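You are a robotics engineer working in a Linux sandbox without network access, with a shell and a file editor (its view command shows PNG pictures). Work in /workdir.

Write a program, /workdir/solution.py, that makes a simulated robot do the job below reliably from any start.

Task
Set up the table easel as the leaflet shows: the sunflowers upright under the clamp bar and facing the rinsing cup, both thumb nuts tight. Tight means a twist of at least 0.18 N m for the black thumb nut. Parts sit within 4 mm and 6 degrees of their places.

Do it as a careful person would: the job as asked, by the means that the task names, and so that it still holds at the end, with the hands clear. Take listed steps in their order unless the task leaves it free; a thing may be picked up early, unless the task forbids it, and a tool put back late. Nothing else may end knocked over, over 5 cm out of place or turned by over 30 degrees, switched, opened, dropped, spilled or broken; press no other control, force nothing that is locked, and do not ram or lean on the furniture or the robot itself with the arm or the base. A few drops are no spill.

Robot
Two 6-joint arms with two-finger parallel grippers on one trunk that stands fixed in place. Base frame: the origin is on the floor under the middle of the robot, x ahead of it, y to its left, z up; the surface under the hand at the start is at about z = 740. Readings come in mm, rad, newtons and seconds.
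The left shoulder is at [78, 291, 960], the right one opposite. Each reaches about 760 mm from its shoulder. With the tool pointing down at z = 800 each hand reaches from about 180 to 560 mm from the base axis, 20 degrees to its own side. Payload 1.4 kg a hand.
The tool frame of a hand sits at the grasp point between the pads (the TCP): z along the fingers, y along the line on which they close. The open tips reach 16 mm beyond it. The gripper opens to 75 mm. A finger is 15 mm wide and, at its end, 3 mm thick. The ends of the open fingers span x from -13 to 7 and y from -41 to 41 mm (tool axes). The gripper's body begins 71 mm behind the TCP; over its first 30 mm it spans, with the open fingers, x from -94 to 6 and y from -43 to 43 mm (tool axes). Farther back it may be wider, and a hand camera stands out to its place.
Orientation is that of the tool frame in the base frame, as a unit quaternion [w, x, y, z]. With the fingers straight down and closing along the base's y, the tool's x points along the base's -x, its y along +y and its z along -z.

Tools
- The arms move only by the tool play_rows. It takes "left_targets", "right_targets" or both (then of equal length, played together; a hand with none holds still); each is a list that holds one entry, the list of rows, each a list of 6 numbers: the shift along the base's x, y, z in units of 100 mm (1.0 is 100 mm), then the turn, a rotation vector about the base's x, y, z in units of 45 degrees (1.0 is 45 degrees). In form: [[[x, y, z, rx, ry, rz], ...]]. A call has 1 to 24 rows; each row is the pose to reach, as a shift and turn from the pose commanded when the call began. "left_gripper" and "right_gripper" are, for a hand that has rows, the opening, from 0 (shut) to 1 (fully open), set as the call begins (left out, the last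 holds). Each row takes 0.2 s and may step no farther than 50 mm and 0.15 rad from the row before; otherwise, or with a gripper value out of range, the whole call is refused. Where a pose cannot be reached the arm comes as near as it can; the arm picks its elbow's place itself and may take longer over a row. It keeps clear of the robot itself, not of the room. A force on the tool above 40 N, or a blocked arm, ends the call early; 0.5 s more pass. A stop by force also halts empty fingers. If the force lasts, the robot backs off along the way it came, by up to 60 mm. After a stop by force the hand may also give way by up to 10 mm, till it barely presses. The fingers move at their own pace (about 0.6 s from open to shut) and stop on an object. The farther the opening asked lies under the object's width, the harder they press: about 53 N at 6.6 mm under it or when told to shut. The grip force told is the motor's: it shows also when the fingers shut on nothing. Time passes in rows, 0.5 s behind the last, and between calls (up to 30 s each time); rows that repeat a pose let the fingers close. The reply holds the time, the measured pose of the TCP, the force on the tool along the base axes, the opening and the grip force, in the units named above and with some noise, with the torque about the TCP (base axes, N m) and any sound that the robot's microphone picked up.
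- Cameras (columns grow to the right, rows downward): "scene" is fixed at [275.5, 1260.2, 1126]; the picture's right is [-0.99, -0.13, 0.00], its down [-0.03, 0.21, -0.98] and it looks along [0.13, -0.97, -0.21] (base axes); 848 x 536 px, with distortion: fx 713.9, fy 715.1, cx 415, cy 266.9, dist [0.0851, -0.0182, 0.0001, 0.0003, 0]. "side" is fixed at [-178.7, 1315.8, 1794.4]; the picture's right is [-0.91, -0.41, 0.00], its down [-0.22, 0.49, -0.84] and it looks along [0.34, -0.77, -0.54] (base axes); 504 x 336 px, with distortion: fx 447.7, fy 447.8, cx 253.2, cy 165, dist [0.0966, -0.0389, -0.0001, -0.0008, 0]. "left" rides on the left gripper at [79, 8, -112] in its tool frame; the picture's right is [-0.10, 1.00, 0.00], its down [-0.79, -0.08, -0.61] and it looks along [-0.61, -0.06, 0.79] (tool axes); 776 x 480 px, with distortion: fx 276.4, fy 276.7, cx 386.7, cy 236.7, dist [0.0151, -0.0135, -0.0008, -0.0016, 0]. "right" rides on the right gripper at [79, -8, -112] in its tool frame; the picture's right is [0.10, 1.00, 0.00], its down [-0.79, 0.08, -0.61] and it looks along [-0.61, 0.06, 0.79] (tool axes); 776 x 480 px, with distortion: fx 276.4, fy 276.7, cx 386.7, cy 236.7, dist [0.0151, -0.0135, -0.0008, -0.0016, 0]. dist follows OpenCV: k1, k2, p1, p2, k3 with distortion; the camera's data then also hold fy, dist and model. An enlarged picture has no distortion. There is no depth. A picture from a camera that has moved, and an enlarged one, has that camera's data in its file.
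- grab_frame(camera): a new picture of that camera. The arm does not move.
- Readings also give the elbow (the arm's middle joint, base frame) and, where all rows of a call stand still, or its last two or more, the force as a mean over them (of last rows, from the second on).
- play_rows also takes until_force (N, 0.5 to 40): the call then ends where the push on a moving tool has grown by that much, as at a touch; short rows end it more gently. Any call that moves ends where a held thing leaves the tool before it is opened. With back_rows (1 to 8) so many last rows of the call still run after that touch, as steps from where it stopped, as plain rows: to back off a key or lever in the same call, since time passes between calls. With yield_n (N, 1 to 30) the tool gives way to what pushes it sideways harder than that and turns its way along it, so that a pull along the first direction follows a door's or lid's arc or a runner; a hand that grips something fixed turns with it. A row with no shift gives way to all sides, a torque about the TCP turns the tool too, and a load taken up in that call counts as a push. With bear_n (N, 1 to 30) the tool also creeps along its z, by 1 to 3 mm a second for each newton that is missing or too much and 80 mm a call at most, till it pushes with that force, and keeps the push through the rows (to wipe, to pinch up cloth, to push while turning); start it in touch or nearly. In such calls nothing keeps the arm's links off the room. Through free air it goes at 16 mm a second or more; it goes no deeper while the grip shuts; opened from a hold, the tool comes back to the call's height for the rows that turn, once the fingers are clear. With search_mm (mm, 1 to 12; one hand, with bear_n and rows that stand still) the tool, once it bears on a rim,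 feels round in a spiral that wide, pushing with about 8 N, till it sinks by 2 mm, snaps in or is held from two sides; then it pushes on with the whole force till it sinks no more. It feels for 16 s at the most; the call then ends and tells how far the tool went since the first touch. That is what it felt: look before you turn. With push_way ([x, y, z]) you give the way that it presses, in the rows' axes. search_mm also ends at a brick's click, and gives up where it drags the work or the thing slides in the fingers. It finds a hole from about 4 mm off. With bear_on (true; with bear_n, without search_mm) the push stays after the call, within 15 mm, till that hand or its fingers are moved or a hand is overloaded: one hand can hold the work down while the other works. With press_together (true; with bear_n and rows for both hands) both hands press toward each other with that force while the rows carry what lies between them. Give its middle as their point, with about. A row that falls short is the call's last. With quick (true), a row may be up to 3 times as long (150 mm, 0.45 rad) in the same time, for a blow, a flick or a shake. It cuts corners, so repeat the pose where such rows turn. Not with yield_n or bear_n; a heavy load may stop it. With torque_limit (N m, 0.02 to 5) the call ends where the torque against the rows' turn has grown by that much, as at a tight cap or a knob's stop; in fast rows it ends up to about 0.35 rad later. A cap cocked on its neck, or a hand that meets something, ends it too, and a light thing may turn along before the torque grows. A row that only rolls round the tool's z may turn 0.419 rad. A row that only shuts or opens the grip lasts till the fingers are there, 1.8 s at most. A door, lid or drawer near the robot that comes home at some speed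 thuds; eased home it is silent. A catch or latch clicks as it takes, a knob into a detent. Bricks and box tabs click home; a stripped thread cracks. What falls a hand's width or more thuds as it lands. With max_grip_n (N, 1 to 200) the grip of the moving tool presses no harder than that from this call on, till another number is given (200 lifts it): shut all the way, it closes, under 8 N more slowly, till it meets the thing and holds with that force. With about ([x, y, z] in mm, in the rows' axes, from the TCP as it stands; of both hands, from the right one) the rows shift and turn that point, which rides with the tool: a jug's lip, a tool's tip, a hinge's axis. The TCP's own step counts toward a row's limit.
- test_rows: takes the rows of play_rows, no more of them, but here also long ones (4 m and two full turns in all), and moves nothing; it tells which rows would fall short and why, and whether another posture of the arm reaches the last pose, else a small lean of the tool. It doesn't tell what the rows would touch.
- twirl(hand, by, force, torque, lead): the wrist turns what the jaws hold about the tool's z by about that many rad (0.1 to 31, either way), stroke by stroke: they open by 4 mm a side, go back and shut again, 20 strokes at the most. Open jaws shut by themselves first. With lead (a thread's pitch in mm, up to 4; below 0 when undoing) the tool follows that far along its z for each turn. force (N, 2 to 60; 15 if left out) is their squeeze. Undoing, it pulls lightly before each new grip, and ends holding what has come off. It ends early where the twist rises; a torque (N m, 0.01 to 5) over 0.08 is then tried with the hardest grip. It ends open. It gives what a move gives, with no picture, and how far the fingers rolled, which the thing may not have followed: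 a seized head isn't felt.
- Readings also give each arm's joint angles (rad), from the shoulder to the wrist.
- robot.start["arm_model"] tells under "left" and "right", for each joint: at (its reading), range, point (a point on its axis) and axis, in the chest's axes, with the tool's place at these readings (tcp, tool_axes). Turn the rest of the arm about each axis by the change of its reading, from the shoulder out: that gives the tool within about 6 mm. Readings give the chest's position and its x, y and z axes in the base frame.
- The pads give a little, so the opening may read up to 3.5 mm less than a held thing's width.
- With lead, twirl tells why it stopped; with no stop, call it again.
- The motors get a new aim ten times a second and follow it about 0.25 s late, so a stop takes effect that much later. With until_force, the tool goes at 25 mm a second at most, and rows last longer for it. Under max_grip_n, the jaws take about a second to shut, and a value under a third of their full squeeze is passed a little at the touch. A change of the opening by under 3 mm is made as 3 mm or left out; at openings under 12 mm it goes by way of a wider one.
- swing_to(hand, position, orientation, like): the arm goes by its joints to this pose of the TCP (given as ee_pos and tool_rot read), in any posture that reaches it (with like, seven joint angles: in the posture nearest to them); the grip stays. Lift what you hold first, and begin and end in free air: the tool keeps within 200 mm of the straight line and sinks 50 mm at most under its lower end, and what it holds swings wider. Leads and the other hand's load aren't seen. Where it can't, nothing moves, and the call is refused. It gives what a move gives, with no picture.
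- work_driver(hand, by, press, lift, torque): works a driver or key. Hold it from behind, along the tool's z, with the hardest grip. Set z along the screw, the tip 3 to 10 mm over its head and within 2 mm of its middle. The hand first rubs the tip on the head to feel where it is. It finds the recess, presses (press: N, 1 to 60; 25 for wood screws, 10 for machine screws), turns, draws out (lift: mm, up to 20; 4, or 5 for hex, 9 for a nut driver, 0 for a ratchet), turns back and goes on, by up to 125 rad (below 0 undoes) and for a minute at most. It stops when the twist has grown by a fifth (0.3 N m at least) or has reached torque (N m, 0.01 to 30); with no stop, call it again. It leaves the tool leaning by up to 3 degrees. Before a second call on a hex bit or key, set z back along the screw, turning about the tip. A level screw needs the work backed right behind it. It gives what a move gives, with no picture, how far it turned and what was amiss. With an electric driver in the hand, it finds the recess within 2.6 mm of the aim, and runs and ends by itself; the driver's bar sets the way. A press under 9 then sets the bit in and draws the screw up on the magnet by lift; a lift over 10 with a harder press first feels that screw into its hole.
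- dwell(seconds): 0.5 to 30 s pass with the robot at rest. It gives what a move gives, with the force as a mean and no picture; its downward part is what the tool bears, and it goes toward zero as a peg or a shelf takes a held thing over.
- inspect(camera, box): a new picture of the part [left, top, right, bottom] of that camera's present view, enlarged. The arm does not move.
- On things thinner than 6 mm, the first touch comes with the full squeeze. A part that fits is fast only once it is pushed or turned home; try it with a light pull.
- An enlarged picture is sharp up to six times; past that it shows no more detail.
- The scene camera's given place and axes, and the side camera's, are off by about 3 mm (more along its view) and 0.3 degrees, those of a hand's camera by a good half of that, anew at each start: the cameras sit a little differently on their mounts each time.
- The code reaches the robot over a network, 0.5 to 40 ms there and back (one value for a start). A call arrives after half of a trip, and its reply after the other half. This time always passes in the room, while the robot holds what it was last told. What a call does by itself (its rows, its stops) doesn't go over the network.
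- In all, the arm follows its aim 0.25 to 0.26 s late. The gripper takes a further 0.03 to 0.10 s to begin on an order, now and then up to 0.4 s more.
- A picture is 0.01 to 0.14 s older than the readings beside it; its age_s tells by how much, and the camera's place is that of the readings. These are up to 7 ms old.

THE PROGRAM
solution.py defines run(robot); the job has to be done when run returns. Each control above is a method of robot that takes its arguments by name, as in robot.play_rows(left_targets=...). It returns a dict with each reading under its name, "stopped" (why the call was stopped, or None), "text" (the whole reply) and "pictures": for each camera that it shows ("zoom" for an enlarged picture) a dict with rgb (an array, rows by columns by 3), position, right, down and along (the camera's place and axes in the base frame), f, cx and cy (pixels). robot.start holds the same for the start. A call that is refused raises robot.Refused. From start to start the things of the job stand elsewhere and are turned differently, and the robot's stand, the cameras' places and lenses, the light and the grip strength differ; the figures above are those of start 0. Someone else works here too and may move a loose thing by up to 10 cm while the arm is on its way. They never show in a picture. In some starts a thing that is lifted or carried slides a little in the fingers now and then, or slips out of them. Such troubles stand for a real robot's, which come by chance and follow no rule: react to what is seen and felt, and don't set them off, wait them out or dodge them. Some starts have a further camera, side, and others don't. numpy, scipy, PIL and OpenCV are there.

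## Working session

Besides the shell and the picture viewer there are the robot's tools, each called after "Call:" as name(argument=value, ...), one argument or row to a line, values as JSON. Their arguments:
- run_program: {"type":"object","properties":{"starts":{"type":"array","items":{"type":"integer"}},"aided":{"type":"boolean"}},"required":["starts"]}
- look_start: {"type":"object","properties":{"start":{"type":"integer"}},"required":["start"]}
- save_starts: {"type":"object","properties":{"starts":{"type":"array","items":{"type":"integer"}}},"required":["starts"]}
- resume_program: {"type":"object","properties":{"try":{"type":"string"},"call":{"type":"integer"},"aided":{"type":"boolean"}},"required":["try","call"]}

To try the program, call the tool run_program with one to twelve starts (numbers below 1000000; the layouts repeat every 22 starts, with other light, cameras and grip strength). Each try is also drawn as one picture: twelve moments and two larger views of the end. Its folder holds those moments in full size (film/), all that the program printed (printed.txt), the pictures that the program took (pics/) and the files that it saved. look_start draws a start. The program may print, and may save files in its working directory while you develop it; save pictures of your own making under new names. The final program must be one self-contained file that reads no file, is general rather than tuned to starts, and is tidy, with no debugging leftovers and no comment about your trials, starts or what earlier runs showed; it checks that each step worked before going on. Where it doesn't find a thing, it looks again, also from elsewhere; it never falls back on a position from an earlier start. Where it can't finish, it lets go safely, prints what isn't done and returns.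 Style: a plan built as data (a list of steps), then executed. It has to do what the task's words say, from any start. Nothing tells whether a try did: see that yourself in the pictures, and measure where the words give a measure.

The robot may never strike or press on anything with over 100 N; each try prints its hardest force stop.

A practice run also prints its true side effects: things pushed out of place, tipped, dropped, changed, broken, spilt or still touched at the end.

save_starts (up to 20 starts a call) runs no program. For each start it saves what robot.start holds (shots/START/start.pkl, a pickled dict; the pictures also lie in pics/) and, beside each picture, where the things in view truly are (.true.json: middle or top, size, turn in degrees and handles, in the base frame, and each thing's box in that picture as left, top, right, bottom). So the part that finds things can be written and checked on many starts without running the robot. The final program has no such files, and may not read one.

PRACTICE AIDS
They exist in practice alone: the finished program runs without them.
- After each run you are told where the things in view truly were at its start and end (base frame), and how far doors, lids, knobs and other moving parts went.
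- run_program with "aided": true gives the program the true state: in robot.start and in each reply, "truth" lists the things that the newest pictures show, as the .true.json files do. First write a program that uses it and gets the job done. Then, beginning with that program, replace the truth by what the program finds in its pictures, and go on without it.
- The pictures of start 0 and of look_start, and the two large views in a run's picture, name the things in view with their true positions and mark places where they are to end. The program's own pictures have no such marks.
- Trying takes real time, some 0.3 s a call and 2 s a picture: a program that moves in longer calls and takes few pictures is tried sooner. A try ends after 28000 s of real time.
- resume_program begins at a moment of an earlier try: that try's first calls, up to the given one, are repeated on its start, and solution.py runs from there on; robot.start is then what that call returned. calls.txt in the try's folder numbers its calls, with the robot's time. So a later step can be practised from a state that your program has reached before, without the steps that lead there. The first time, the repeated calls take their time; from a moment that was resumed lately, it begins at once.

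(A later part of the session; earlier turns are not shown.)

```bash
cd /workdir; cat src/l_job.py src/k_nuts.py; cat exp/log.py exp/dev.py exp/y2.py exp/watchdog.py
```

```text
# ---------------------------------------------------------------- the job

Step = namedtuple("Step", "text action part")
ATTEMPTS = 6
LOOKOUTS = [{hand: inverse(hand, pose((x, y * s, z), tool_axes(heading * s, lean))) for hand, s in SIDE.items()}
            for x, y, z, heading, lean in ((330, 280, 1080, -0.15, 0.6), (300, 440, 1080, 0.2, 0.55), (420, 200, 1100, -0.3, 0.5))]


class Job:
    def __init__(self, robot):
        self.world = World(robot.start)
        self.rig, self.planner = Rig(robot, self.world), Planner(self.world)
        self.eyes, self.finder = Eyes(self.rig), Finder(self.rig)
        self.hands = Hands(self.rig, self.eyes, self.planner)
        self.wrench, self.foot = Wrench(self.hands), self.hands.foot

    # Finding

    def look_from(self, postures, fallen):
        """Take each free hand to the first of its postures that it has a way to, and look."""
        for hand, some in postures.items():
            for q in () if self.world.held(hand) else some:
                space = self.hands.space(hand)
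                way = space.clearance(q[None])[0] > CRUISE and space.route(self.world.q[hand], q, 120)
                if way:
                    self.hands.go(hand, way)
                    break
        self.finder.scan(list(SIDE) + self.eyes.fixed, fallen)

    def locate(self, parts):
        """Find those of the parts whose place is not known, looking from ever more places."""
        for round_ in range(len(LOOKOUTS) + 3):
            for part in parts:
                if not part.sure and part.parent is self.foot and self.foot.sure:
                    self.hands.trace(part)
            missing = [part for part in parts if not part.sure]
            if not missing:
                return
            postures = {hand: [q] for hand, q in LOOKOUTS[round_ - 1].items()} if 0 < round_ <= len(LOOKOUTS) else {}
            if round_ > len(LOOKOUTS) and missing[0].last is not None:
                target = np.r_[missing[0].last[:2], TABLE]
                postures = {hand: self.eyes.viewpoints(hand, target, (330,), (45, 70))[round_ % 2::2][::3] for hand in SIDE}
            self.look_from(postures, fallen=round_ > 1 or missing[0].rest is not None and not missing[0].known)
        missing = [part.kind for part in parts if not part.sure]
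        if missing:
            raise Setback("cannot find the " + ", ".join(missing))

    # Steps

    def survey(self, _):
        self.look_from({}, False)
        self.look_from({hand: [q] for hand, q in LOOKOUTS[0].items()}, False)
        self.locate([self.foot] + [self.world.parts[name] for name in SEATS])
        self.planner.rim = np.vstack([apply(self.world.place(part), part.shape.corners) for part in self.world.present()])

    def site(self, part):
        """Move the foot if the steps from this part on are easier with it elsewhere; tells whether it did."""
        names = list(SEATS)[list(SEATS).index(part.name):]
        self.locate([self.foot] + [self.world.parts[name] for name in names])
        move = Siting(self.planner).best(self.world.place(self.foot), names)[1]
        if move:
            self.hands.move_foot(*move)
        return bool(move)

    def fetch(self, part):
        """Get a part in hand, by a hold with which it can go on to its place; returns the hand."""
        hands, planner = self.hands, self.planner
        for _ in range(6):
            self.locate([self.foot, part])
            for hand in SIDE:
                if self.world.held(hand) is part:
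                    return hand
                if self.world.held(hand):
                    self.set_aside(hand)
            if part.parent is self.foot:
                move = planner.regrip(part, hands.seat(part), planner.scene(part))
            else:
                move = planner.transfer(part, self.world.place(self.foot), planner.scene(part))
            if isinstance(move, Hold):
                hands.grasp(part, move)
            elif isinstance(move, Haul):
                hands.haul(part, move)
            elif isinstance(move, Carry):
                hands.pick(move.part, move.hold)
                if move.spot is not None:
                    hands.put_down(move.hold.hand, move.spot)
            elif not self.site(part):
                break
        raise Setback(f"found no way to take the {part.kind} to its place")

    def fit(self, part):
        hands = self.hands
        self.locate([self.foot, part])
        if part.parent is self.foot and hands.height(part) < 3.0:
            return hands.inspect(part, self.eyes.fixed + list(SIDE))
        hand = self.fetch(part)
        if not hands.engaged(part):
            hands.bring(hand)
        hands.insert(hand)
        hands.release(hand, self.foot)
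        hands.inspect(part, ["scene", OTHER[hand], hand])

    def screw(self, part):
        self.locate([self.foot, part])
        if part.parent is not self.foot:
            hand = self.fetch(part)
            if not self.hands.engaged(part):
                self.hands.bring(hand)
            self.wrench.start(hand)
        self.wrench.tighten(part)

    def finish(self, _):
        self.locate([self.foot])
        for hand in SIDE:
            self.hands.park(hand)
        self.hands.disturb(1.0)
        self.hands.confirm([self.foot], self.eyes.fixed)

    # When something goes wrong

    def set_aside(self, hand):
        self.hands.put_down(hand, self.planner.aside(self.hands.grips[hand], self.world.held(hand)))

    def recover(self, attempt):
        """Leave the arms free for another try; every other time a held part is put down, to be taken anew."""
        hands, world = self.hands, self.world
        for hand in SIDE:
            part = world.held(hand)
            if part is self.foot:
                spot = flat_pose(*world.place(part)[:2, 3], yaw_of(world.place(part)))
                hands.touch_down(hand, spot)
                hands.let_stand(hand, spot)
            elif part and hands.caught(part):
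                hands.release(hand, self.foot).sure = False
            elif part:
                if hands.engaged(part):
                    hands.lift_out(hand)
                if attempt % 2 and (part.kind != "canvas" or attempt == ATTEMPTS - 1):
                    self.set_aside(hand)
            elif hands.space(hand).clearance(world.q[hand][None])[0] < 12:
                if self.rig.reply[hand + "_grasp_force"] > 3.0:
                    hands.open(hand, world.opening[hand])
                hands.withdraw(hand)

    def carry_out(self, step):
        """Do a step, trying again after each setback, with ever more varied grasps; tells whether it is done."""
        for attempt in range(ATTEMPTS):
            self.planner.whim = 0.8 * max(attempt - 1, 0)
            try:
                step.action(self, self.world.parts.get(step.part))
                return True
            except Setback as setback:
                print(f"{step.text}: {setback}")
            for _ in range(2):
                try:
                    self.recover(attempt)
                    break
                except Setback as setback:
                    print(f"making ready again: {setback}")
        return False


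PLAN = [Step("find the parts", Job.survey, None),
        Step("stand the foot within reach", Job.site, "post1"),
        Step("put the first upright into the foot", Job.fit, "post1"),
        Step("put the second upright into the foot", Job.fit, "post2"),
        Step("stand the easel within reach", Job.site, "ledge"),
        Step("slide the ledge down the uprights", Job.fit, "ledge"),
        Step("stand the canvas in the ledge", Job.fit, "canvas"),
        Step("slide the clamp bar onto the canvas", Job.fit, "clamp"),
        Step("put the head bar on the studs", Job.fit, "head"),
        Step("tighten the first thumb nut", Job.screw, "nut1"),
        Step("tighten the second thumb nut", Job.screw, "nut2"),
        Step("set the rinsing cup in its recess", Job.fit, "cup"),
        Step("take the hands clear", Job.finish, None)]


def run(robot):
    job = Job(robot)
    for done, step in enumerate(PLAN):
        if not job.carry_out(step):
            print("Not done: " + "; ".join(step.text for step in PLAN[done:]))
            return
    print("The easel is set up.")
# ---------------------------------------------------------------- turning the nuts

THREAD, LEAD = 6.2, 1.0
TWIST, DRAG = 0.3, 0.15
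Effort = namedtuple("Effort", "grip press")
SPIN, DRAW = Effort(20.0, 2.0), Effort(200.0, 7.0)


class Wrench:
    """Turns a nut about its stud, stroke by stroke."""

    def __init__(self, hands):
        self.hands, self.rig, self.world, self.planner = hands, hands.rig, hands.world, hands.planner

    @staticmethod
    def arc(seat, tool, start, end):
        """The poses of a tool that goes clockwise round a nut's seat from one angle to another."""
        return np.array([seat @ pose(R=rot(-EZ * a)) @ tool for a in np.linspace(start, end, int(abs(end - start) / 0.135) + 2)])

    def turn(self, hand, seat, tool, start, end, press, **options):
        """Turn the gripped nut while pressing on it; tells why the arm stopped, if it did."""
        return self.rig.bear(hand, self.arc(seat, tool, start, end)[1:], seat[:3, 3], -press * EZ, **options)

    def start(self, hand):
        """Work the held nut onto the tip of its stud, give it a first turn and let go."""
        hands, part = self.hands, self.world.held(hand)
        (mouth, play), = SEATS[part.name].mouths
        if not hands.caught(part):
            hands.align(hand, part, mouth, play)
        for _ in range(4):
            if not hands.caught(part):
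                hands.sink(hand, part, THREAD + 0.7, 2.5)
                hands.examine(hand, part, 1.0)
        if hands.caught(part):
            seat = hands.seat(part, hands.height(part) - 0.5)
            hands.check(hand, self.turn(hand, seat, inv(part.local), 0.0, FIRST_STROKE * NOTCH, SPIN.press))
            hands.examine(hand, part, 1.0)
        if not hands.caught(part):
            raise Setback("the nut does not go on its stud")
        hands.release(hand, hands.foot)
        hands.suppose(part, THREAD - LEAD * FIRST_STROKE * NOTCH / (2 * math.pi))

    def tighten(self, part):
        """Spin a nut down its thread, draw it tight and look that it sits on the bar."""
        hands, height = self.hands, np.clip(self.hands.height(part), 0.0, THREAD)
        hold, stroke = self.planner.stroke(part, hands.seat(part, height / 2))
        hand, twists, stiff = hold.hand, [DRAG] * 3, False
        self.approach(part, hold, height, stroke)
        for _ in range(int((height + 3.0) / LEAD * 2 * math.pi / stroke)):
            near = stiff or height < 0.45 + LEAD * stroke / (2 * math.pi)
            seat = self.take(part, hold, max(height, 0.0), (DRAW if near else SPIN).grip)
            if near:
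                tight = self.draw(hand, seat, hold.tool, stroke, twists)
            else:
                tight, stiff = False, self.turn(hand, seat, hold.tool, 0.0, stroke, SPIN.press, torque_limit=TWIST)
            hands.open(hand, hold.width)
            angle = np.clip(wrap(-yaw_of(inv(seat) @ self.world.tool(hand) @ inv(hold.tool)) - stroke / 2) + stroke / 2, 0.0, stroke)
            height -= LEAD * angle / (2 * math.pi)
            if tight:
                hands.withdraw(hand)
                return hands.inspect(part, [hand, OTHER[hand]] + hands.eyes.fixed)
            hands.slide(hand, *self.arc(seat, hold.tool, angle, 0.0)[1:], pace=1.0)
            hands.suppose(part, max(height, 0.0))
            hands.disturb(2.0 if near or stiff else 0.6)
            hands.confirm([hands.foot], [hand] + ["scene", OTHER[hand]] * bool(near or stiff), hands.focus(part, 0.0))
        raise Setback("the nut does not get tight")

    def approach(self, part, hold, height, stroke):
        hands, world, hand = self.hands, self.world, hold.hand
        arc = world.joints(hand, self.arc(hands.seat(part, height), hold.tool, 0.0, stroke))
        hands.travel(hand, world.joints(hand, backoff(hands.seat(part, height) @ hold.tool, 55.0)), hold.width + 0.7 * GAPE, arc)
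        hands.disturb(2.0)
        hands.confirm([hands.foot], [hand, "scene"], hands.focus(part, 0.0))
        hands.slide(hand, backoff(hands.seat(part, height) @ hold.tool, 15.0), pace=0.4)
        hands.confirm([hands.foot], [hand], hands.focus(part, 0.0))
        hands.slide(hand, hands.seat(part, height) @ hold.tool, pace=0.3)

    def take(self, part, hold, height, force):
        """Shut the fingers on a nut that is on its stud; returns the nut's seat at that height."""
        seat = self.hands.seat(part, height)
        self.rig.settle(hold.hand, seat @ hold.tool, seat[:3, 3], 1.4, 1.5, 2)
        if not self.hands.squeeze(hold.hand, hold.width, force):
            self.rig.grip(hold.hand, hold.width + GAPE)
            part.sure = False
            raise Setback("the fingers did not get hold of the nut")
        return seat

    def draw(self, hand, seat, tool, stroke, twists):
        """Turn in small steps; tells whether the twist, less the arm's own drag, came up to TWIST."""
        angle, recent = 0.0, [0.0, 0.0]
        while angle < stroke and min(recent[-2:]) < TWIST:
            step = min((2.0 if recent[-1] > 0.1 else 6.0) * DEG, stroke - angle + 1e-6)
            self.hands.check(hand, self.turn(hand, seat, tool, angle, angle + step, DRAW.press))
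            reply, lever = self.rig.reply, self.world.tool(hand)[:3, 3] - seat[:3, 3]
            twist = reply[hand + "_ft_torque"][2] + np.cross(lever / 1000, reply[hand + "_contact_force"])[2]
            recent.append(twist - np.median(twists))
            twists += [twist] * int(recent[-1] < 0.1)
            angle += step
        return min(recent[-2:]) >= TWIST
import functools
_T0 = time.time()
def _desc(a):
    if isinstance(a, Part): return a.name
    if isinstance(a, Hold): return f"<{a.hand} pad {apply(a.tool, PAD).round()} z {a.tool[:3, 2].round(1)} tilt {a.tilt / DEG:.0f} s {a.score:.1f}>"
    if isinstance(a, Haul): return f'<{a.hand} from {apply(a.tools[0], FINGERTIPS[0]).round()} to {apply(a.tools[-1], FINGERTIPS[0]).round()} z {a.tools[0][:3, 2].round(1)} end {_desc(a.end)}>'
    if isinstance(a, np.ndarray): return f'({a[:3, 3].round()} {yaw_of(a) / DEG:.0f})' if a.shape == (4, 4) else f'arr{a.shape}'
    if isinstance(a, (list, tuple)): return '[' + ' '.join(map(_desc, a)) + ']'
    return f'{a:.2f}' if isinstance(a, float) else str(a)
RIG = [None]
def stamp():
    r = RIG[0]; return f"[{r.robot.n} {r.reply['time']:.0f}s {time.time() - _T0:.0f}r]"
def traced(cls, name, after=None, before=True):
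    f = getattr(cls, name)
    @functools.wraps(f)
    def g(self, *a, **k):
        if before: print(stamp(), name, ' '.join(map(_desc, a)), flush=True)
        r = f(self, *a, **k)
        if after: after(self, r, *a, **k)
        return r
    setattr(cls, name, g)
HANDS = [None]
def state(hand):
    H = HANDS[0]; p = H.world.held(hand); r = H.rig.reply
    if not p or p.name not in SEATS: return ''
    try: h = H.height(p)
    except TypeError: return ''
    D = inv(H.seat(p, h)) @ H.world.place(p)
    return f"h {h:.1f} d {D[:2, 3]} r {rotvec(D[:3, :3]) / DEG} F {np.array(r[hand + '_contact_force'])} M {np.array(r[hand + '_ft_torque'])}"
def inhand(hand):
    H = HANDS[0]; p = H.world.held(hand); D = pose(-PAD) @ p.local @ H.grips[hand].tool @ pose(PAD)
    return f"inhand {D[:3, 3]} {rotvec(D[:3, :3]) / DEG} foot {H.world.place(H.foot)[:2, 3]} {yaw_of(H.world.place(H.foot)) / DEG:.1f}"
for _n in ('lose', 'trace', 'lift_out', 'grasp', 'put_down', 'haul', 'move_foot', 'bring', 'align', 'sink', 'release', 'park', 'station'): traced(Hands, _n)
traced(Hands, 'shut', lambda s, r, p, h, *a: print('   shut', s.world.opening[h.hand], s.rig.reply[h.hand + '_grasp_force']), False)
traced(Hands, 'review', lambda s, r, h, *a, **k: print('  ', inhand(h), state(h)[:45]), False)
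traced(Hands, 'inspect', lambda s, r, p, c: print('   SEATED', p.name, np.array(s.misfit(p, 0.0)), rel(s.world, p, s.foot)), False)
traced(Rig, "bear", lambda s, r, h, poses, point, force, **k: s.world.held(h) and print(f"     bear {len(poses)} {-force[2]:.0f}N", state(h)), False)
traced(Rig, 'settle', lambda s, r, h, *a: print(f'     settle {r:.2f}', state(h)), False)
_reconsider = Eyes.reconsider
def _reconsider_logged(self, parts, verdicts, before):
    if all(v.clear for v in verdicts): return verdicts
    n = RIG[0].robot.n; keep, KEEP[0] = KEEP[0], False; w = self.world; was = {p: w.place(p) for p in parts}
    if keep: pickle.dump(dict(world=world_dump(w), before=before, parts=[p.name for p in parts], views=[({**{a: b for a, b in v.__dict__.items() if a not in ('rgb', 'smooth')}, 'png': cv2.imencode('.png', v.rgb)[1]}, c) for v, c in self.views]), open(f'case{n:04d}.pkl', 'wb'))
    r = _reconsider(self, parts, verdicts, before); KEEP[0] = keep
    print('     DOUBT', n, '; '.join(f"{p.name} {a.best:.2f}/{a.found:.0f} -> {b.best:.2f}/{b.found:.0f} {b.clear} moved {np.abs(apply(w.place(p), p.shape.corners) - apply(was[p], p.shape.corners)).max():.1f}" for p, a, b in zip(parts, verdicts, r) if not a.clear))
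    if keep and r is not verdicts:
        for k, (v, c) in enumerate(self.views): cv2.imwrite(f'o{n:04d}_{k}.jpg', overlay(w, v, c), [cv2.IMWRITE_JPEG_QUALITY, 85])
    return r
Eyes.reconsider = _reconsider_logged
def world_dump(w):
    return dict(world={a: b for a, b in w.__dict__.items() if a not in ('parts', 'lens')},
                lens={c: {a: b for a, b in v.__dict__.items() if a not in ('rgb', 'smooth')} for c, v in w.lens.items()},
                parts={c: {**{a: b for a, b in p.__dict__.items() if a not in ('shape', 'parent')}, 'parent': ('P', p.parent.name) if isinstance(p.parent, Part) else p.parent} for c, p in w.parts.items()})
KEEP = [True]
def _saw(w, r, view, camera, parts=None):
    n = RIG[0].robot.n
    print(f'     see {n} {camera}', ' '.join(f'{k}:{f.found:.2f}' for k, f in r.items()))
    if KEEP[0]: cv2.imwrite(f'o{n:04d}.jpg', overlay(w, view, camera), [cv2.IMWRITE_JPEG_QUALITY, 85])
traced(World, 'see', _saw, False)
traced(Rig, 'grip', lambda s, r, h, o, *a, **k: print(f"     grip {o:.0f} -> {s.world.opening[h]} {s.reply[h + '_grasp_force']}N t {s.reply['time']}"), False)
traced(Finder, 'scan', lambda s, r, *a: print('   scanned:', ' '.join(f"{p.name}{apply(s.world.place(p), p.shape.middle).round().astype(int).tolist()}{yaw_of(s.world.place(p)) / DEG:.0f}".replace(' ', '') if p.sure else p.name + ':?' for p in s.world.parts.values())), False)
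traced(Job, 'recover')
traced(Wrench, 'start'); traced(Wrench, 'tighten'); traced(Wrench, 'approach')
def _turned(s, r, hand, seat, tool, start, end, press, **k):
    D = inv(seat) @ s.world.tool(hand) @ inv(tool); rep = s.rig.reply; lever = s.world.tool(hand)[:3, 3] - seat[:3, 3]
    tw = rep[hand + '_ft_torque'][2] + np.cross(lever / 1000, rep[hand + '_contact_force'])[2]
    print(f"     TURN {end / DEG:.0f} got {-yaw_of(D) / DEG:.1f} d {D[:3, 3]} tilt {math.acos(min(D[2, 2], 1)) / DEG:.1f} F {np.array(rep[hand + '_contact_force'])} M {np.array(rep[hand + '_ft_torque'])} tw {tw:.2f} w {rep[hand + '_width']} {'SOUND ' + rep['text'][-80:] if 'sound' in rep['text'].lower() else ''}")
traced(Wrench, 'turn', _turned, False)
traced(Wrench, 'take', lambda s, r, p, hold, h, f: print(stamp(), f"TAKE h {h:.2f} seen {s.hands.height(p):.1f} w {s.world.opening[hold.hand]} foot {s.world.place(s.hands.foot)[:2, 3]} {yaw_of(s.world.place(s.hands.foot)) / DEG:.1f} q {(s.world.q[hold.hand] / DEG).round()}"), False)
def _sited(s, r, here, names, patience=12):
    if patience == 12:
        site = r[1][1][-1] if r[1] else here
        print(stamp(), f'SITE {_desc(here)} -> {_desc(site)} score {r[0]:.1f} evals {len(s.ratings)}', ' '.join(f'{n}:{s.ratings.get((site.tobytes(), n), 0):.1f}' for n in names))
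traced(Siting, 'best', _sited, False)
_tighten = Wrench.tighten
def _tighten_once(self, part):
    try: _tighten(self, part)
    except Setback as e:
        if 'get tight' not in str(e): raise
        print('making ready: NOT TIGHT'); self.hands.withdraw(min(SIDE, key=lambda h: np.linalg.norm(self.world.tool(h)[:3, 3] - self.world.place(part)[:3, 3])))
Wrench.tighten = _tighten_once
import pickle, time
np.set_printoptions(precision=2, suppress=True, linewidth=170)
class Spy:
    def __init__(s, robot, n=0):
        s._r, s.start, s.n, s.truth, s.last = robot, robot.start, n, {}, None
    def __getattr__(s, k):
        f = getattr(s._r, k)
        if not callable(f) or k == 'Refused': return f
        def call(**kw):
            r = f(**kw); s.n += 1; s.last = r
            if r.get('truth'): s.truth = r['truth']
            if r.get('stopped'): print(f'  [{s.n}] {k} stopped:', r['stopped'])
            return r
        return call
def save_state(rig, name, extra=None):
    w = rig.world
    d = dict(x=w.x, P=w.P, q=w.q, play=w.play, mount=w.mount, opening=w.opening, n=rig.robot.n, extra=extra,
             lens={k: {a: b for a, b in v.__dict__.items() if a not in ('rgb', 'smooth')} for k, v in w.lens.items()},
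             parts={k: {**{a: b for a, b in p.__dict__.items() if a not in ('shape', 'parent')}, 'parent': ('P', p.parent.name) if isinstance(p.parent, Part) else p.parent} for k, p in w.parts.items()},
             drives={h: dict(d.__dict__) for h, d in rig.drives.items()}, wextra={k: v for k, v in w.__dict__.items() if k in ('table',)})
    pickle.dump(d, open(name + '.pkl', 'wb')); print(f'## saved {name} at call {rig.robot.n}')
def load_state(robot, path):
    d = pickle.load(open(path, 'rb'))
    w = World(pickle.load(open('/workdir/shots/0/start.pkl', 'rb')))
    for k in ('x', 'P', 'q', 'play', 'mount', 'opening'): setattr(w, k, d[k])
    w.__dict__.update(d.get('wextra', {}))
    w.lens = {}
    for k, v in d['lens'].items():
        w.lens[k] = View.__new__(View); w.lens[k].__dict__.update(v)
    for k, v in d['parts'].items():
        w.parts[k].__dict__.update(v)
        if isinstance(v['parent'], tuple): w.parts[k].parent = w.parts[v['parent'][1]]
    rig = Rig(Spy(robot, d['n']), w)
    for h, v in d['drives'].items(): rig.drives[h].__dict__.update(v)
    return rig, d['extra']
def shot(rig, cam, points, name, parts=None, learn=True):
    w = rig.world
    box = None if points is None else w.lens[cam].box(apply(inv(w.camera(cam)), np.array(points, float)))
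    if points is not None and box is None: print('  not in view', cam, name); return
    v = rig.picture(cam, box); r = w.see(v, cam, parts) if learn else {}
    cv2.imwrite(f'o_{name}.png', overlay(w, v, cam)); cv2.imwrite(f'r_{name}.png', v.rgb[:, :, ::-1])
    print('  shot', name, cam, {k: round(f.found, 2) for k, f in r.items()})
    return r
def cube(c, r): return np.array(c) + r * np.vstack([np.eye(3), -np.eye(3)])
def rel(w, a, b, point=(0, 0, 0)):
    T = inv(w.place(b)) @ w.place(a); s = np.sqrt(np.diag(w.spread(a, b, apply(w.place(a), point))))
    return f'{apply(T, point)} rot {rotvec(T[:3, :3]) / DEG} sd {s[:3]} {s[3:] / DEG}'
def feel(rig, h):
    r = rig.reply; return f"F {np.array(r[h + '_contact_force'])} M {np.array(r[h + '_ft_torque'])} w {r[h + '_width']} g {r[h + '_grasp_force']} t {r['time']}"
def goto(rig, h, T, **kw):
    w = rig.world; p = w.held(h); t = time.time()
    sp = Space(w, h, w.opening[h], [(p.shape, p.local)] if p else [])
    q = w.joints(h, T)
    assert slack(q) > 0, (h, q / DEG)
    way = sp.route(w.q[h], q)
    print(f'  route {h} {None if way is None else len(way)} {time.time() - t:.2f}s clear {sp.clearance(np.array([w.q[h], q]))}')
    assert way is not None
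    return rig.follow(h, way[1:], **kw)
def aimcam(w, h, eye, target):
    best = None
    for a in np.arange(0, 2 * math.pi, 0.1):
        z = unit(np.array(target, float) - eye); x = unit(np.cross(z, EZ)); R = np.column_stack([x, np.cross(z, x), z]) @ rot(EZ * a) @ rot(-EX * 0.35)
        T = pose(eye, R) @ inv(w.mount[h]); q = w.joints(h, T); s = min(slack(q), 0.3) - 0.02 * abs(wrap(a))
        if best is None or s > best[0]: best = (s, T)
    return best[1]
_load_state = load_state
def load_state(robot, path):
    rig, extra = _load_state(robot, path)
    if type(robot).__name__ == 'Mock': robot.adopt(rig)
    return rig, extra
import sys, traceback, os
RESUME = {}
UNTIL = None
def snapshot(job, name, k):
    parts = job.rig, job.eyes, job.finder
    robot, views, reply = job.rig.robot, job.eyes.views, job.rig.reply
    job.rig.robot, job.eyes.views = None, []
    job.rig.reply = {a: b for a, b in reply.items() if a not in ('pictures', 'truth')}
    w = job.world
    d = dict(k=k, n=robot.n, world={a: b for a, b in w.__dict__.items() if a not in ('parts', 'lens')},
             lens={c: {a: b for a, b in v.__dict__.items() if a not in ('rgb', 'smooth')} for c, v in w.lens.items()},
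             parts={c: {**{a: b for a, b in p.__dict__.items() if a not in ('shape', 'parent')}, 'parent': ('P', p.parent.name) if isinstance(p.parent, Part) else p.parent} for c, p in w.parts.items()},
             drives={h: dict(v.__dict__) for h, v in job.rig.drives.items()}, rim=job.planner.rim, patches=job.finder.patches,
             grips={h: tuple(v) for h, v in job.hands.grips.items()}, reply=job.rig.reply)
    pickle.dump(d, open(name + '.pkl', 'wb')); print(f'## saved {name} at call {robot.n}')
    job.rig.robot, job.eyes.views, job.rig.reply = robot, views, reply
def restore(robot, path):
    d = pickle.load(open(path, 'rb'))
    class First: start = pickle.load(open('/workdir/shots/0/start.pkl', 'rb'))
    job = Job(First); w = job.world; job.rig.robot = Spy(robot, d['n']); job.rig.reply = d['reply']
    w.__dict__.update(d['world']); w.lens = {}
    for c, v in d['lens'].items(): w.lens[c] = View.__new__(View); w.lens[c].__dict__.update(v)
    job.eyes.fixed = [c for c in ('scene', 'side') if c in w.lens]
    for c, v in d['parts'].items():
        w.parts[c].__dict__.update(v)
        if isinstance(v['parent'], tuple): w.parts[c].parent = w.parts[v['parent'][1]]
    for h, v in d['drives'].items(): job.rig.drives[h].__dict__.update(v)
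    job.planner.rim, job.finder.patches, job.hands.grips = d['rim'], d['patches'], {h: Hold(*v) for h, v in d['grips'].items()}
    if type(robot).__name__ == 'Mock': robot.adopt(job.rig)
    return job, d['k']
_bring = Hands.bring
def _bring_and_save(self, hand):
    _bring(self, hand); snapshot(JOB[0], 'over_' + self.world.held(hand).name, JOB[1])
Hands.bring = _bring_and_save
JOB = [None, 0]
def run(robot):
    out = sys.stdout; sys.stdout = open('log.txt', 'w', buffering=1); last = 'done'
    path = open('/workdir/resume.txt').read().strip() if 'arm_model' not in robot.start or robot.start['time'] > 0.5 else None
    try:
        job, first = restore(robot, path) if path else (Job(Spy(robot)), 0)
        RIG[0], HANDS[0], JOB[0] = job.rig, job.hands, job
        for k, step in list(enumerate(PLAN))[first:]:
            if UNTIL and step.part == UNTIL: break
            JOB[1] = k; print('=====', stamp(), step.text)
            if not job.carry_out(step): last = 'GAVE UP: ' + step.text; break
            snapshot(job, f'step{k:02d}', k + 1)
    except BaseException:
        traceback.print_exc(file=sys.stdout); last = 'CRASH: ' + traceback.format_exc().strip().split('\n')[-1]
    sys.stdout = out
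    setbacks = [l.strip()[-75:] for l in open('log.txt') if any(l.startswith(s.text + ':') for s in PLAN) or l.startswith('making')]
    print(last, '|', len(setbacks), 'setbacks', setbacks[:2])
import os as _os, signal as _signal, threading as _threading, faulthandler as _fh, sys as _sys
_run_inner = run
def run(robot):
    def _boom(*a):
        raise SystemExit('WATCHDOG')
    def _kill():
        print('WATCHDOG kill', flush=True); _fh.dump_traceback(file=_sys.__stderr__); _os._exit(3)
    try:
        _signal.signal(_signal.SIGALRM, _boom); _signal.alarm(LIMIT_S)
    except ValueError:
        pass
    _t = _threading.Timer(LIMIT_S + 20, _kill); _t.daemon = True; _t.start()
    try:
        _run_inner(robot)
    finally:
        _t.cancel()
        try: _signal.alarm(0)
        except ValueError: pass
```

```bash
cd /workdir; grep -v "     see \|^## " runs/023_start21/log.txt | cut -c1-230 | head -70; ls runs/023_start21 | head -20; cat runs/023_start21/printed.txt | head
```

```text
===== [0 0s 1r] find the parts
   scanned: foot[491,-152,760]119 leaflet[800,-133,872]-88 canvas[581,-423,811]-130 block[581,-423,749]-129 ledge[314,-458,753]-87 post1[525,23,747]-88 post2[455,85,747]-90 clamp[435,-427,749]-82 head[523,187,747]4 cup[661,283,765
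   scanned: foot[491,-152,760]119 leaflet[800,-133,872]-88 canvas[581,-423,811]-129 block[581,-423,749]-129 ledge[314,-458,753]-87 post1[524,23,747]-88 post2[455,85,747]-90 clamp[434,-427,749]-82 head[523,187,747]4 cup[661,283,765
===== [21 16s 90r] stand the foot within reach
[21 16s 170r] SITE ([ 469. -164.  740.] 119) -> ([ 469. -164.  740.] 119) score -18.1 evals 71 post1:-3.2 post2:-3.2 ledge:-2.9 canvas:-9.9 clamp:-3.1 head:-1.0 nut1:-1.8 nut2:-1.3 cup:-1.9
===== [21 16s 170r] put the first upright into the foot
[21 16s 171r] grasp post1 <left pad [ 0. -6. 80.] z [0.  0.9 0.3] tilt 0 s -1.0>
     settle 0.75 
     grip 0 -> 17.0 55.1N t 51.9
   shut 17.0 55.1
   inhand [ 0.98 -0.03  0.51] [-0.35  0.34 -0.28] foot [ 467.29 -163.93] 118.8 h 34.5 d [259.46 -19.15] r [ -27.8  -113.89  
[32 53s 238r] put_down left ([303. -54. 747.] -168)
   inhand [ 0.62 -0.12  1.53] [-0.35  0.22 -0.17] foot [ 467.49 -165.29] 118.7 h 41.7 d [237.1  89.3] r [-76.16 -57.33  57.1
     settle 5.68 h 17.1 d [232.84  90.6 ] r [-75.73 -56.12  57.41] F [ 0.4 -1.9 11.1] M [0.19 0.01 0.08]
     bear 2 0N h 17.6 d [232.5   90.53] r [-75.66 -56.05  57.47] F [ 1.1 -3.4  8.9] M [0.19 0.04 0.08]
     bear 2 0N h 16.9 d [232.79  90.36] r [-75.73 -56.    57.59] F [-0.3  0.8  8.5] M [0.15 0.07 0.  ]
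     bear 2 0N h 16.9 d [232.59  90.42] r [-75.67 -55.97  57.57] F [ 1.7 -1.   7.8] M [0.18 0.   0.05]
     bear 2 0N h 17.5 d [231.99  90.82] r [-75.6  -55.91  57.51] F [ 1.2 -1.3  8. ] M [ 0.16 -0.05  0.01]
     bear 2 0N h 18.0 d [231.88  90.9 ] r [-75.72 -56.02  57.43] F [-0.2 -0.6  7.7] M [0.09 0.03 0.06]
     bear 2 0N h 17.5 d [232.09  90.55] r [-75.82 -55.87  57.34] F [1.  0.3 8.3] M [0.07 0.04 0.  ]
     bear 2 0N h 17.5 d [232.13  91.09] r [-75.62 -56.22  57.64] F [-1.4  2.   7.3] M [ 0.03 -0.01 -0.01]
     bear 2 0N h 17.4 d [231.52  90.63] r [-75.55 -55.89  57.54] F [ 1.2 -3.3  8.2] M [ 0.14 -0.09  0.1 ]
     bear 2 0N h 17.3 d [231.68  90.41] r [-75.64 -55.85  57.54] F [-1.5  3.2  7.6] M [ 0.04 -0.1   0.04]
     bear 2 0N h 17.4 d [231.82  90.77] r [-75.52 -56.12  57.77] F [-3.4  3.1  8. ] M [0.06 0.03 0.  ]
[50 72s 291r] release left None
     bear 1 -0N h 17.1 d [232.2   90.68] r [-75.58 -56.17  57.7 ] F [-2.3  3.3  6.6] M [ 0.08 -0.04  0.  ]
     grip 32 -> 31.7 0.0N t 73.8
     DOUBT 55 post1 0.50/21 -> 0.31/41 False moved 0.0
[55 75s 302r] lose post1
put the first upright into the foot: the post is not where it was expected
[55 75s 302r] recover 0
   scanned: foot[428,-137,760]118 leaflet[798,-135,872]-88 canvas[579,-425,811]-129 block[579,-424,749]-130 ledge[312,-459,753]-87 post1:? post2[453,84,747]-90 clamp[432,-428,749]-82 head[521,185,747]3 cup[659,281,765]0 nut1[346,2
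   scanned: foot[428,-136,760]118 leaflet[798,-135,872]-88 canvas[579,-424,811]-129 block[579,-424,749]-130 ledge[312,-459,753]-87 post1:? post2[453,84,747]-90 clamp[432,-428,749]-82 head[521,185,747]3 cup[659,282,765]0 nut1[345,2
   scanned: foot[428,-136,760]118 leaflet[798,-134,872]-88 canvas[580,-424,811]-129 block[579,-424,749]-129 ledge[312,-459,753]-87 post1[314,-182,753]106 post2[453,84,747]-90 clamp[432,-428,749]-82 head[522,186,747]3 cup[660,282,7
[79 89s 434r] SITE ([ 406. -148.  740.] 118) -> ([ 425. -100.  740.] 150) score -95.7 evals 152 post1:-40.0 post2:-3.4 ledge:-3.8 canvas:-1.0 clamp:-2.8 head:-0.7 nut1:-1.8 nut2:-0.6 cup:-0.2
[79 89s 434r] move_foot <right pad [ 0.  0. 29.] z [ 0.  0. -1.] tilt 0 s -0.7> arr(15, 4, 4)
[80 125s 475r] grasp foot <right pad [ 0.  0. 29.] z [ 0.  0. -1.] tilt 0 s -0.7>
     settle 1.05 
     grip 0 -> 43.8 54.6N t 130.1
   shut 43.8 54.6
     bear 2 1N 
[89 134s 503r] release right None
     bear 1 -0N 
     grip 58 -> 57.9 0.0N t 136.0
[94 138s 590r] SITE ([ 429. -107.  740.] 149) -> ([ 429. -107.  740.] 149) score -94.4 evals 152 post1:-40.0 post2:-3.4 ledge:-3.8 canvas:-1.0 clamp:-2.9 head:-0.7 nut1:-1.8 nut2:-0.6 cup:-0.2
put the first upright into the foot: found no way to take the post to its place
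[94 138s 590r] recover 1
[94 138s 669r] SITE ([ 429. -107.  740.] 149) -> ([ 429. -107.  740.] 149) score -98.7 evals 165 post1:-40.0 post2:-4.1 ledge:-5.1 canvas:-1.4 clamp:-3.1 head:-1.5 nut1:-2.1 nut2:-1.0 cup:-0.4
put the first upright into the foot: found no way to take the post to its place
[94 138s 669r] recover 2
[94 138s 749r] SITE ([ 429. -107.  740.] 149) -> ([ 429. -107.  740.] 149) score -103.9 evals 184 post1:-40.0 post2:-4.6 ledge:-5.4 canvas:-2.2 clamp:-3.7 head:-1.8 nut1:-3.5 nut2:-2.9 cup:-1.3
put the first upright into the foot: found no way to take the post to its place
[94 138s 749r] recover 3
[94 138s 829r] SITE ([ 429. -107.  740.] 149) -> ([ 500. -225.  740.] 180) score -104.2 evals 184 post1:-40.0 post2:-1.7 ledge:-4.5 canvas:-2.6 clamp:-4.4 head:-4.6 nut1:-5.5 nut2:-5.2 cup:-1.0
[94 138s 829r] move_foot <right pad [ 0.  0. 31.] z [-0.3  0.  -1. ] tilt 0 s -1.0> arr(15, 4, 4)
[95 169s 884r] grasp foot <right pad [ 0.  0. 31.] z [-0.3  0.  -1. ] tilt 0 s -1.0>
     settle 0.94 
     grip 0 -> 43.8 54.7N t 173.7
   shut 43.8 54.7
     bear 2 1N 
[104 178s 917r] release right None
     bear 1 -0N 
     grip 58 -> 57.9 0.1N t 179.6
[109 181s 1008r] SITE ([ 484. -223.  740.] 180) -> ([ 484. -223.  740.] 180) score -103.2 evals 173 post1:-40.0 post2:-2.6 ledge:-5.0 canvas:-2.1 clamp:-4.0 head:-4.0 nut1:-3.5 nut2:-4.4 cup:-1.0
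put the first upright into the foot: found no way to take the post to its place
[109 181s 1008r] recover 4
[109 181s 1098r] SITE ([ 484. -223.  740.] 180) -> ([ 484. -223.  740.] 180) score -107.9 evals 184 post1:-40.0 post2:-3.1 ledge:-5.6 canvas:-3.4 clamp:-3.9 head:-5.7 nut1:-5.1 nut2:-7.2 cup:-1.0
put the first upright into the foot: found no way to take the post to its place
[109 181s 1098r] recover 5
calls.txt
case0055.pkl
film
film.png
log.txt
o0004.jpg
o0005.jpg
o0006.jpg
o0007.jpg
o0008.jpg
o0009.jpg
o0010.jpg
o0011.jpg
o0012.jpg
o0013.jpg
o0014.jpg
o0015.jpg
o0021.jpg
o0023.jpg
o0024.jpg
GAVE UP: put the first upright into the foot | 6 setbacks ['put the first upright into the foot: the post is not where it was expected', 'the first upright into the foot: found no way to take the post to its place']
```

```bash
cd /workdir; grep -v "     see \|^## " runs/023_start9/log.txt | cut -c1-230 | tail -62
```

```text
[71 75s 276r] sink right post1 39.00 10.00
[71 75s 276r] sink right post1 31.00 2.50
     bear 2 -0N h 35.8 d [1.15 0.44] r [ 0.09 -0.58  0.27] F [ 2.1 -0.6  0.7] M [0.01 0.03 0.02]
     bear 2 -0N h 32.4 d [-0.48 -0.09] r [ 0.05 -0.18  0.06] F [-0.2 -0.4  0.9] M [-0.01  0.03 -0.01]
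     bear 2 -0N h 28.8 d [-0.47 -0.53] r [-0.02  0.05  0.01] F [-1.5 -0.3  0.3] M [-0.04  0.04  0.02]
[74 78s 283r] sink right post1 0 10.00
     bear 2 -0N h 19.1 d [-0.15 -0.3 ] r [ 0.06 -0.02 -0.04] F [ 0.7 -0.2  0.2] M [-0.01  0.05  0.06]
     bear 2 -0N h 9.5 d [ 0.28 -0.27] r [ 0.11 -0.1  -0.1 ] F [0.1 0.7 2. ] M [0.04 0.06 0.04]
     bear 2 -0N h 0.8 d [ 0.48 -0.64] r [ 0.01 -0.08  0.05] F [-3.2 -0.8  1. ] M [-0.02  0.15  0.  ]
     bear 2 -0N h 0.8 d [ 0.74 -0.34] r [ 0.07 -0.09 -0.04] F [-0.7 -1.6  2.8] M [-0.13  0.06 -0.04]
     bear 2 4N h 1.5 d [0.35 0.92] r [ 0.41 -0.08  0.05] F [ 0.  -2.4  8.3] M [-0.32 -0.01  0.05]
[79 82s 298r] release right foot
     bear 1 -0N h -0.0 d [-0.23  0.43] r [ 0.31 -0.04  0.02] F [6.5 0.1 3.6] M [-0.16  0.12 -0.03]
     grip 32 -> 32.1 0.0N t 83.7
   SEATED post1 [0.79 0.48] [-59.59   0.1    4.67] rot [-0.03 -0.07 -0.48] sd [0.21 0.21 0.22] [0.13 0.18 0.27]
===== [85 85s 312r] put the second upright into the foot
[85 85s 313r] grasp post2 <left pad [ 0. -6. 80.] z [0.  0.9 0.3] tilt 0 s -1.0>
     settle 0.74 
     grip 0 -> 17.0 56.5N t 93.3
   shut 17.0 56.5
  [95] play_rows stopped: stopped in row 5 (left hand): the held thing left the tool; the commanded pose is now the measured one
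     grip 32 -> 31.9 0.0N t 96.2
[96 96s 338r] lose post2
put the second upright into the foot: the post slipped out of the fingers
[96 96s 338r] recover 0
   scanned: foot[561,-99,760]-6 leaflet[841,-158,872]-86 canvas[636,-366,811]-102 block[636,-366,749]-102 ledge[370,-386,753]79 post1[504,-68,874]-7 post2[553,37,747]-89 clamp[506,-373,749]-84 head[485,152,747]173 cup[750,152,765]
[101 96s 352r] grasp post2 <right pad [ 0. -7. 80.] z [0.  0.8 0.6] tilt 0 s -1.1>
[101 96s 352r] park left
put the second upright into the foot: the right arm stopped: it fell short of its aim
[104 109s 367r] recover 1
[104 109s 367r] grasp post2 <right pad [ 0. -7. 80.] z [0.  0.8 0.6] tilt 0 s -1.9>
     settle 3.25 
     grip 0 -> 17.0 56.7N t 118.3
   shut 17.0 56.7
   inhand [ 2.26 -0.14 -2.16] [ 0.43  0.66 -0.04] foot [562.94 -73.91] -5.9 h 47.9 d [-210.4    95.77] r [-72.99  64.1  -
[118 120s 398r] put_down right ([ 414. -247.  747.] 11)
  [119] play_rows stopped: stopped in row 4 (right hand): the held thing left the tool; the commanded pose is now the measured one
     grip 32 -> 31.9 0.0N t 124.1
[120 124s 407r] lose post2
put the second upright into the foot: the post slipped out of the fingers
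[120 124s 407r] recover 2
   scanned: foot[561,-99,760]-6 leaflet[842,-157,872]-86 canvas[636,-366,811]-102 block[636,-366,749]-102 ledge[370,-386,753]79 post1[504,-68,874]-6 post2[537,38,753]-167 clamp[506,-373,749]-84 head[485,153,747]173 cup[750,153,765
Traceback (most recent call last):
  File "solution.py", line 2888, in run
    if not job.carry_out(step): last = 'GAVE UP: ' + step.text; break
           ~~~~~~~~~~~~~^^^^^^
  File "solution.py", line 2626, in carry_out
    step.action(self, self.world.parts.get(step.part))
    ~~~~~~~~~~~^^^^^^^^^^^^^^^^^^^^^^^^^^^^^^^^^^^^^^^
  File "solution.py", line 2572, in fit
    hand = self.fetch(part)
  File "solution.py", line 2554, in fetch
    move = planner.transfer(part, self.world.place(self.foot), planner.scene(part))
  File "solution.py", line 1362, in transfer
    return self.carry(part, T, scene, uses) or best_of(self.clearing(part, T, scene, uses), self.haul(part, T, scene, uses))
                                                                                            ~~~~~~~~~^^^^^^^^^^^^^^^^^^^^^^
  File "solution.py", line 1465, in haul
    guess += np.max([ease(slack(self.world.joints(hand, ends[:, None] @ grasps.poses[self.lying(part, T) == 0, k]))).max(1)
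                     ~~~~~~~~~~~~~~~~~~~~~~~~~~~~~~~~~~~~~~~~~~~~~~~~~~~~~~~~~~~~~~~~~~~~~~~~~~~~~~~~~~~~~~~~~~~~~~~~~~~^^^
ValueError: zero-size array to reduction operation maximum which has no identity
```

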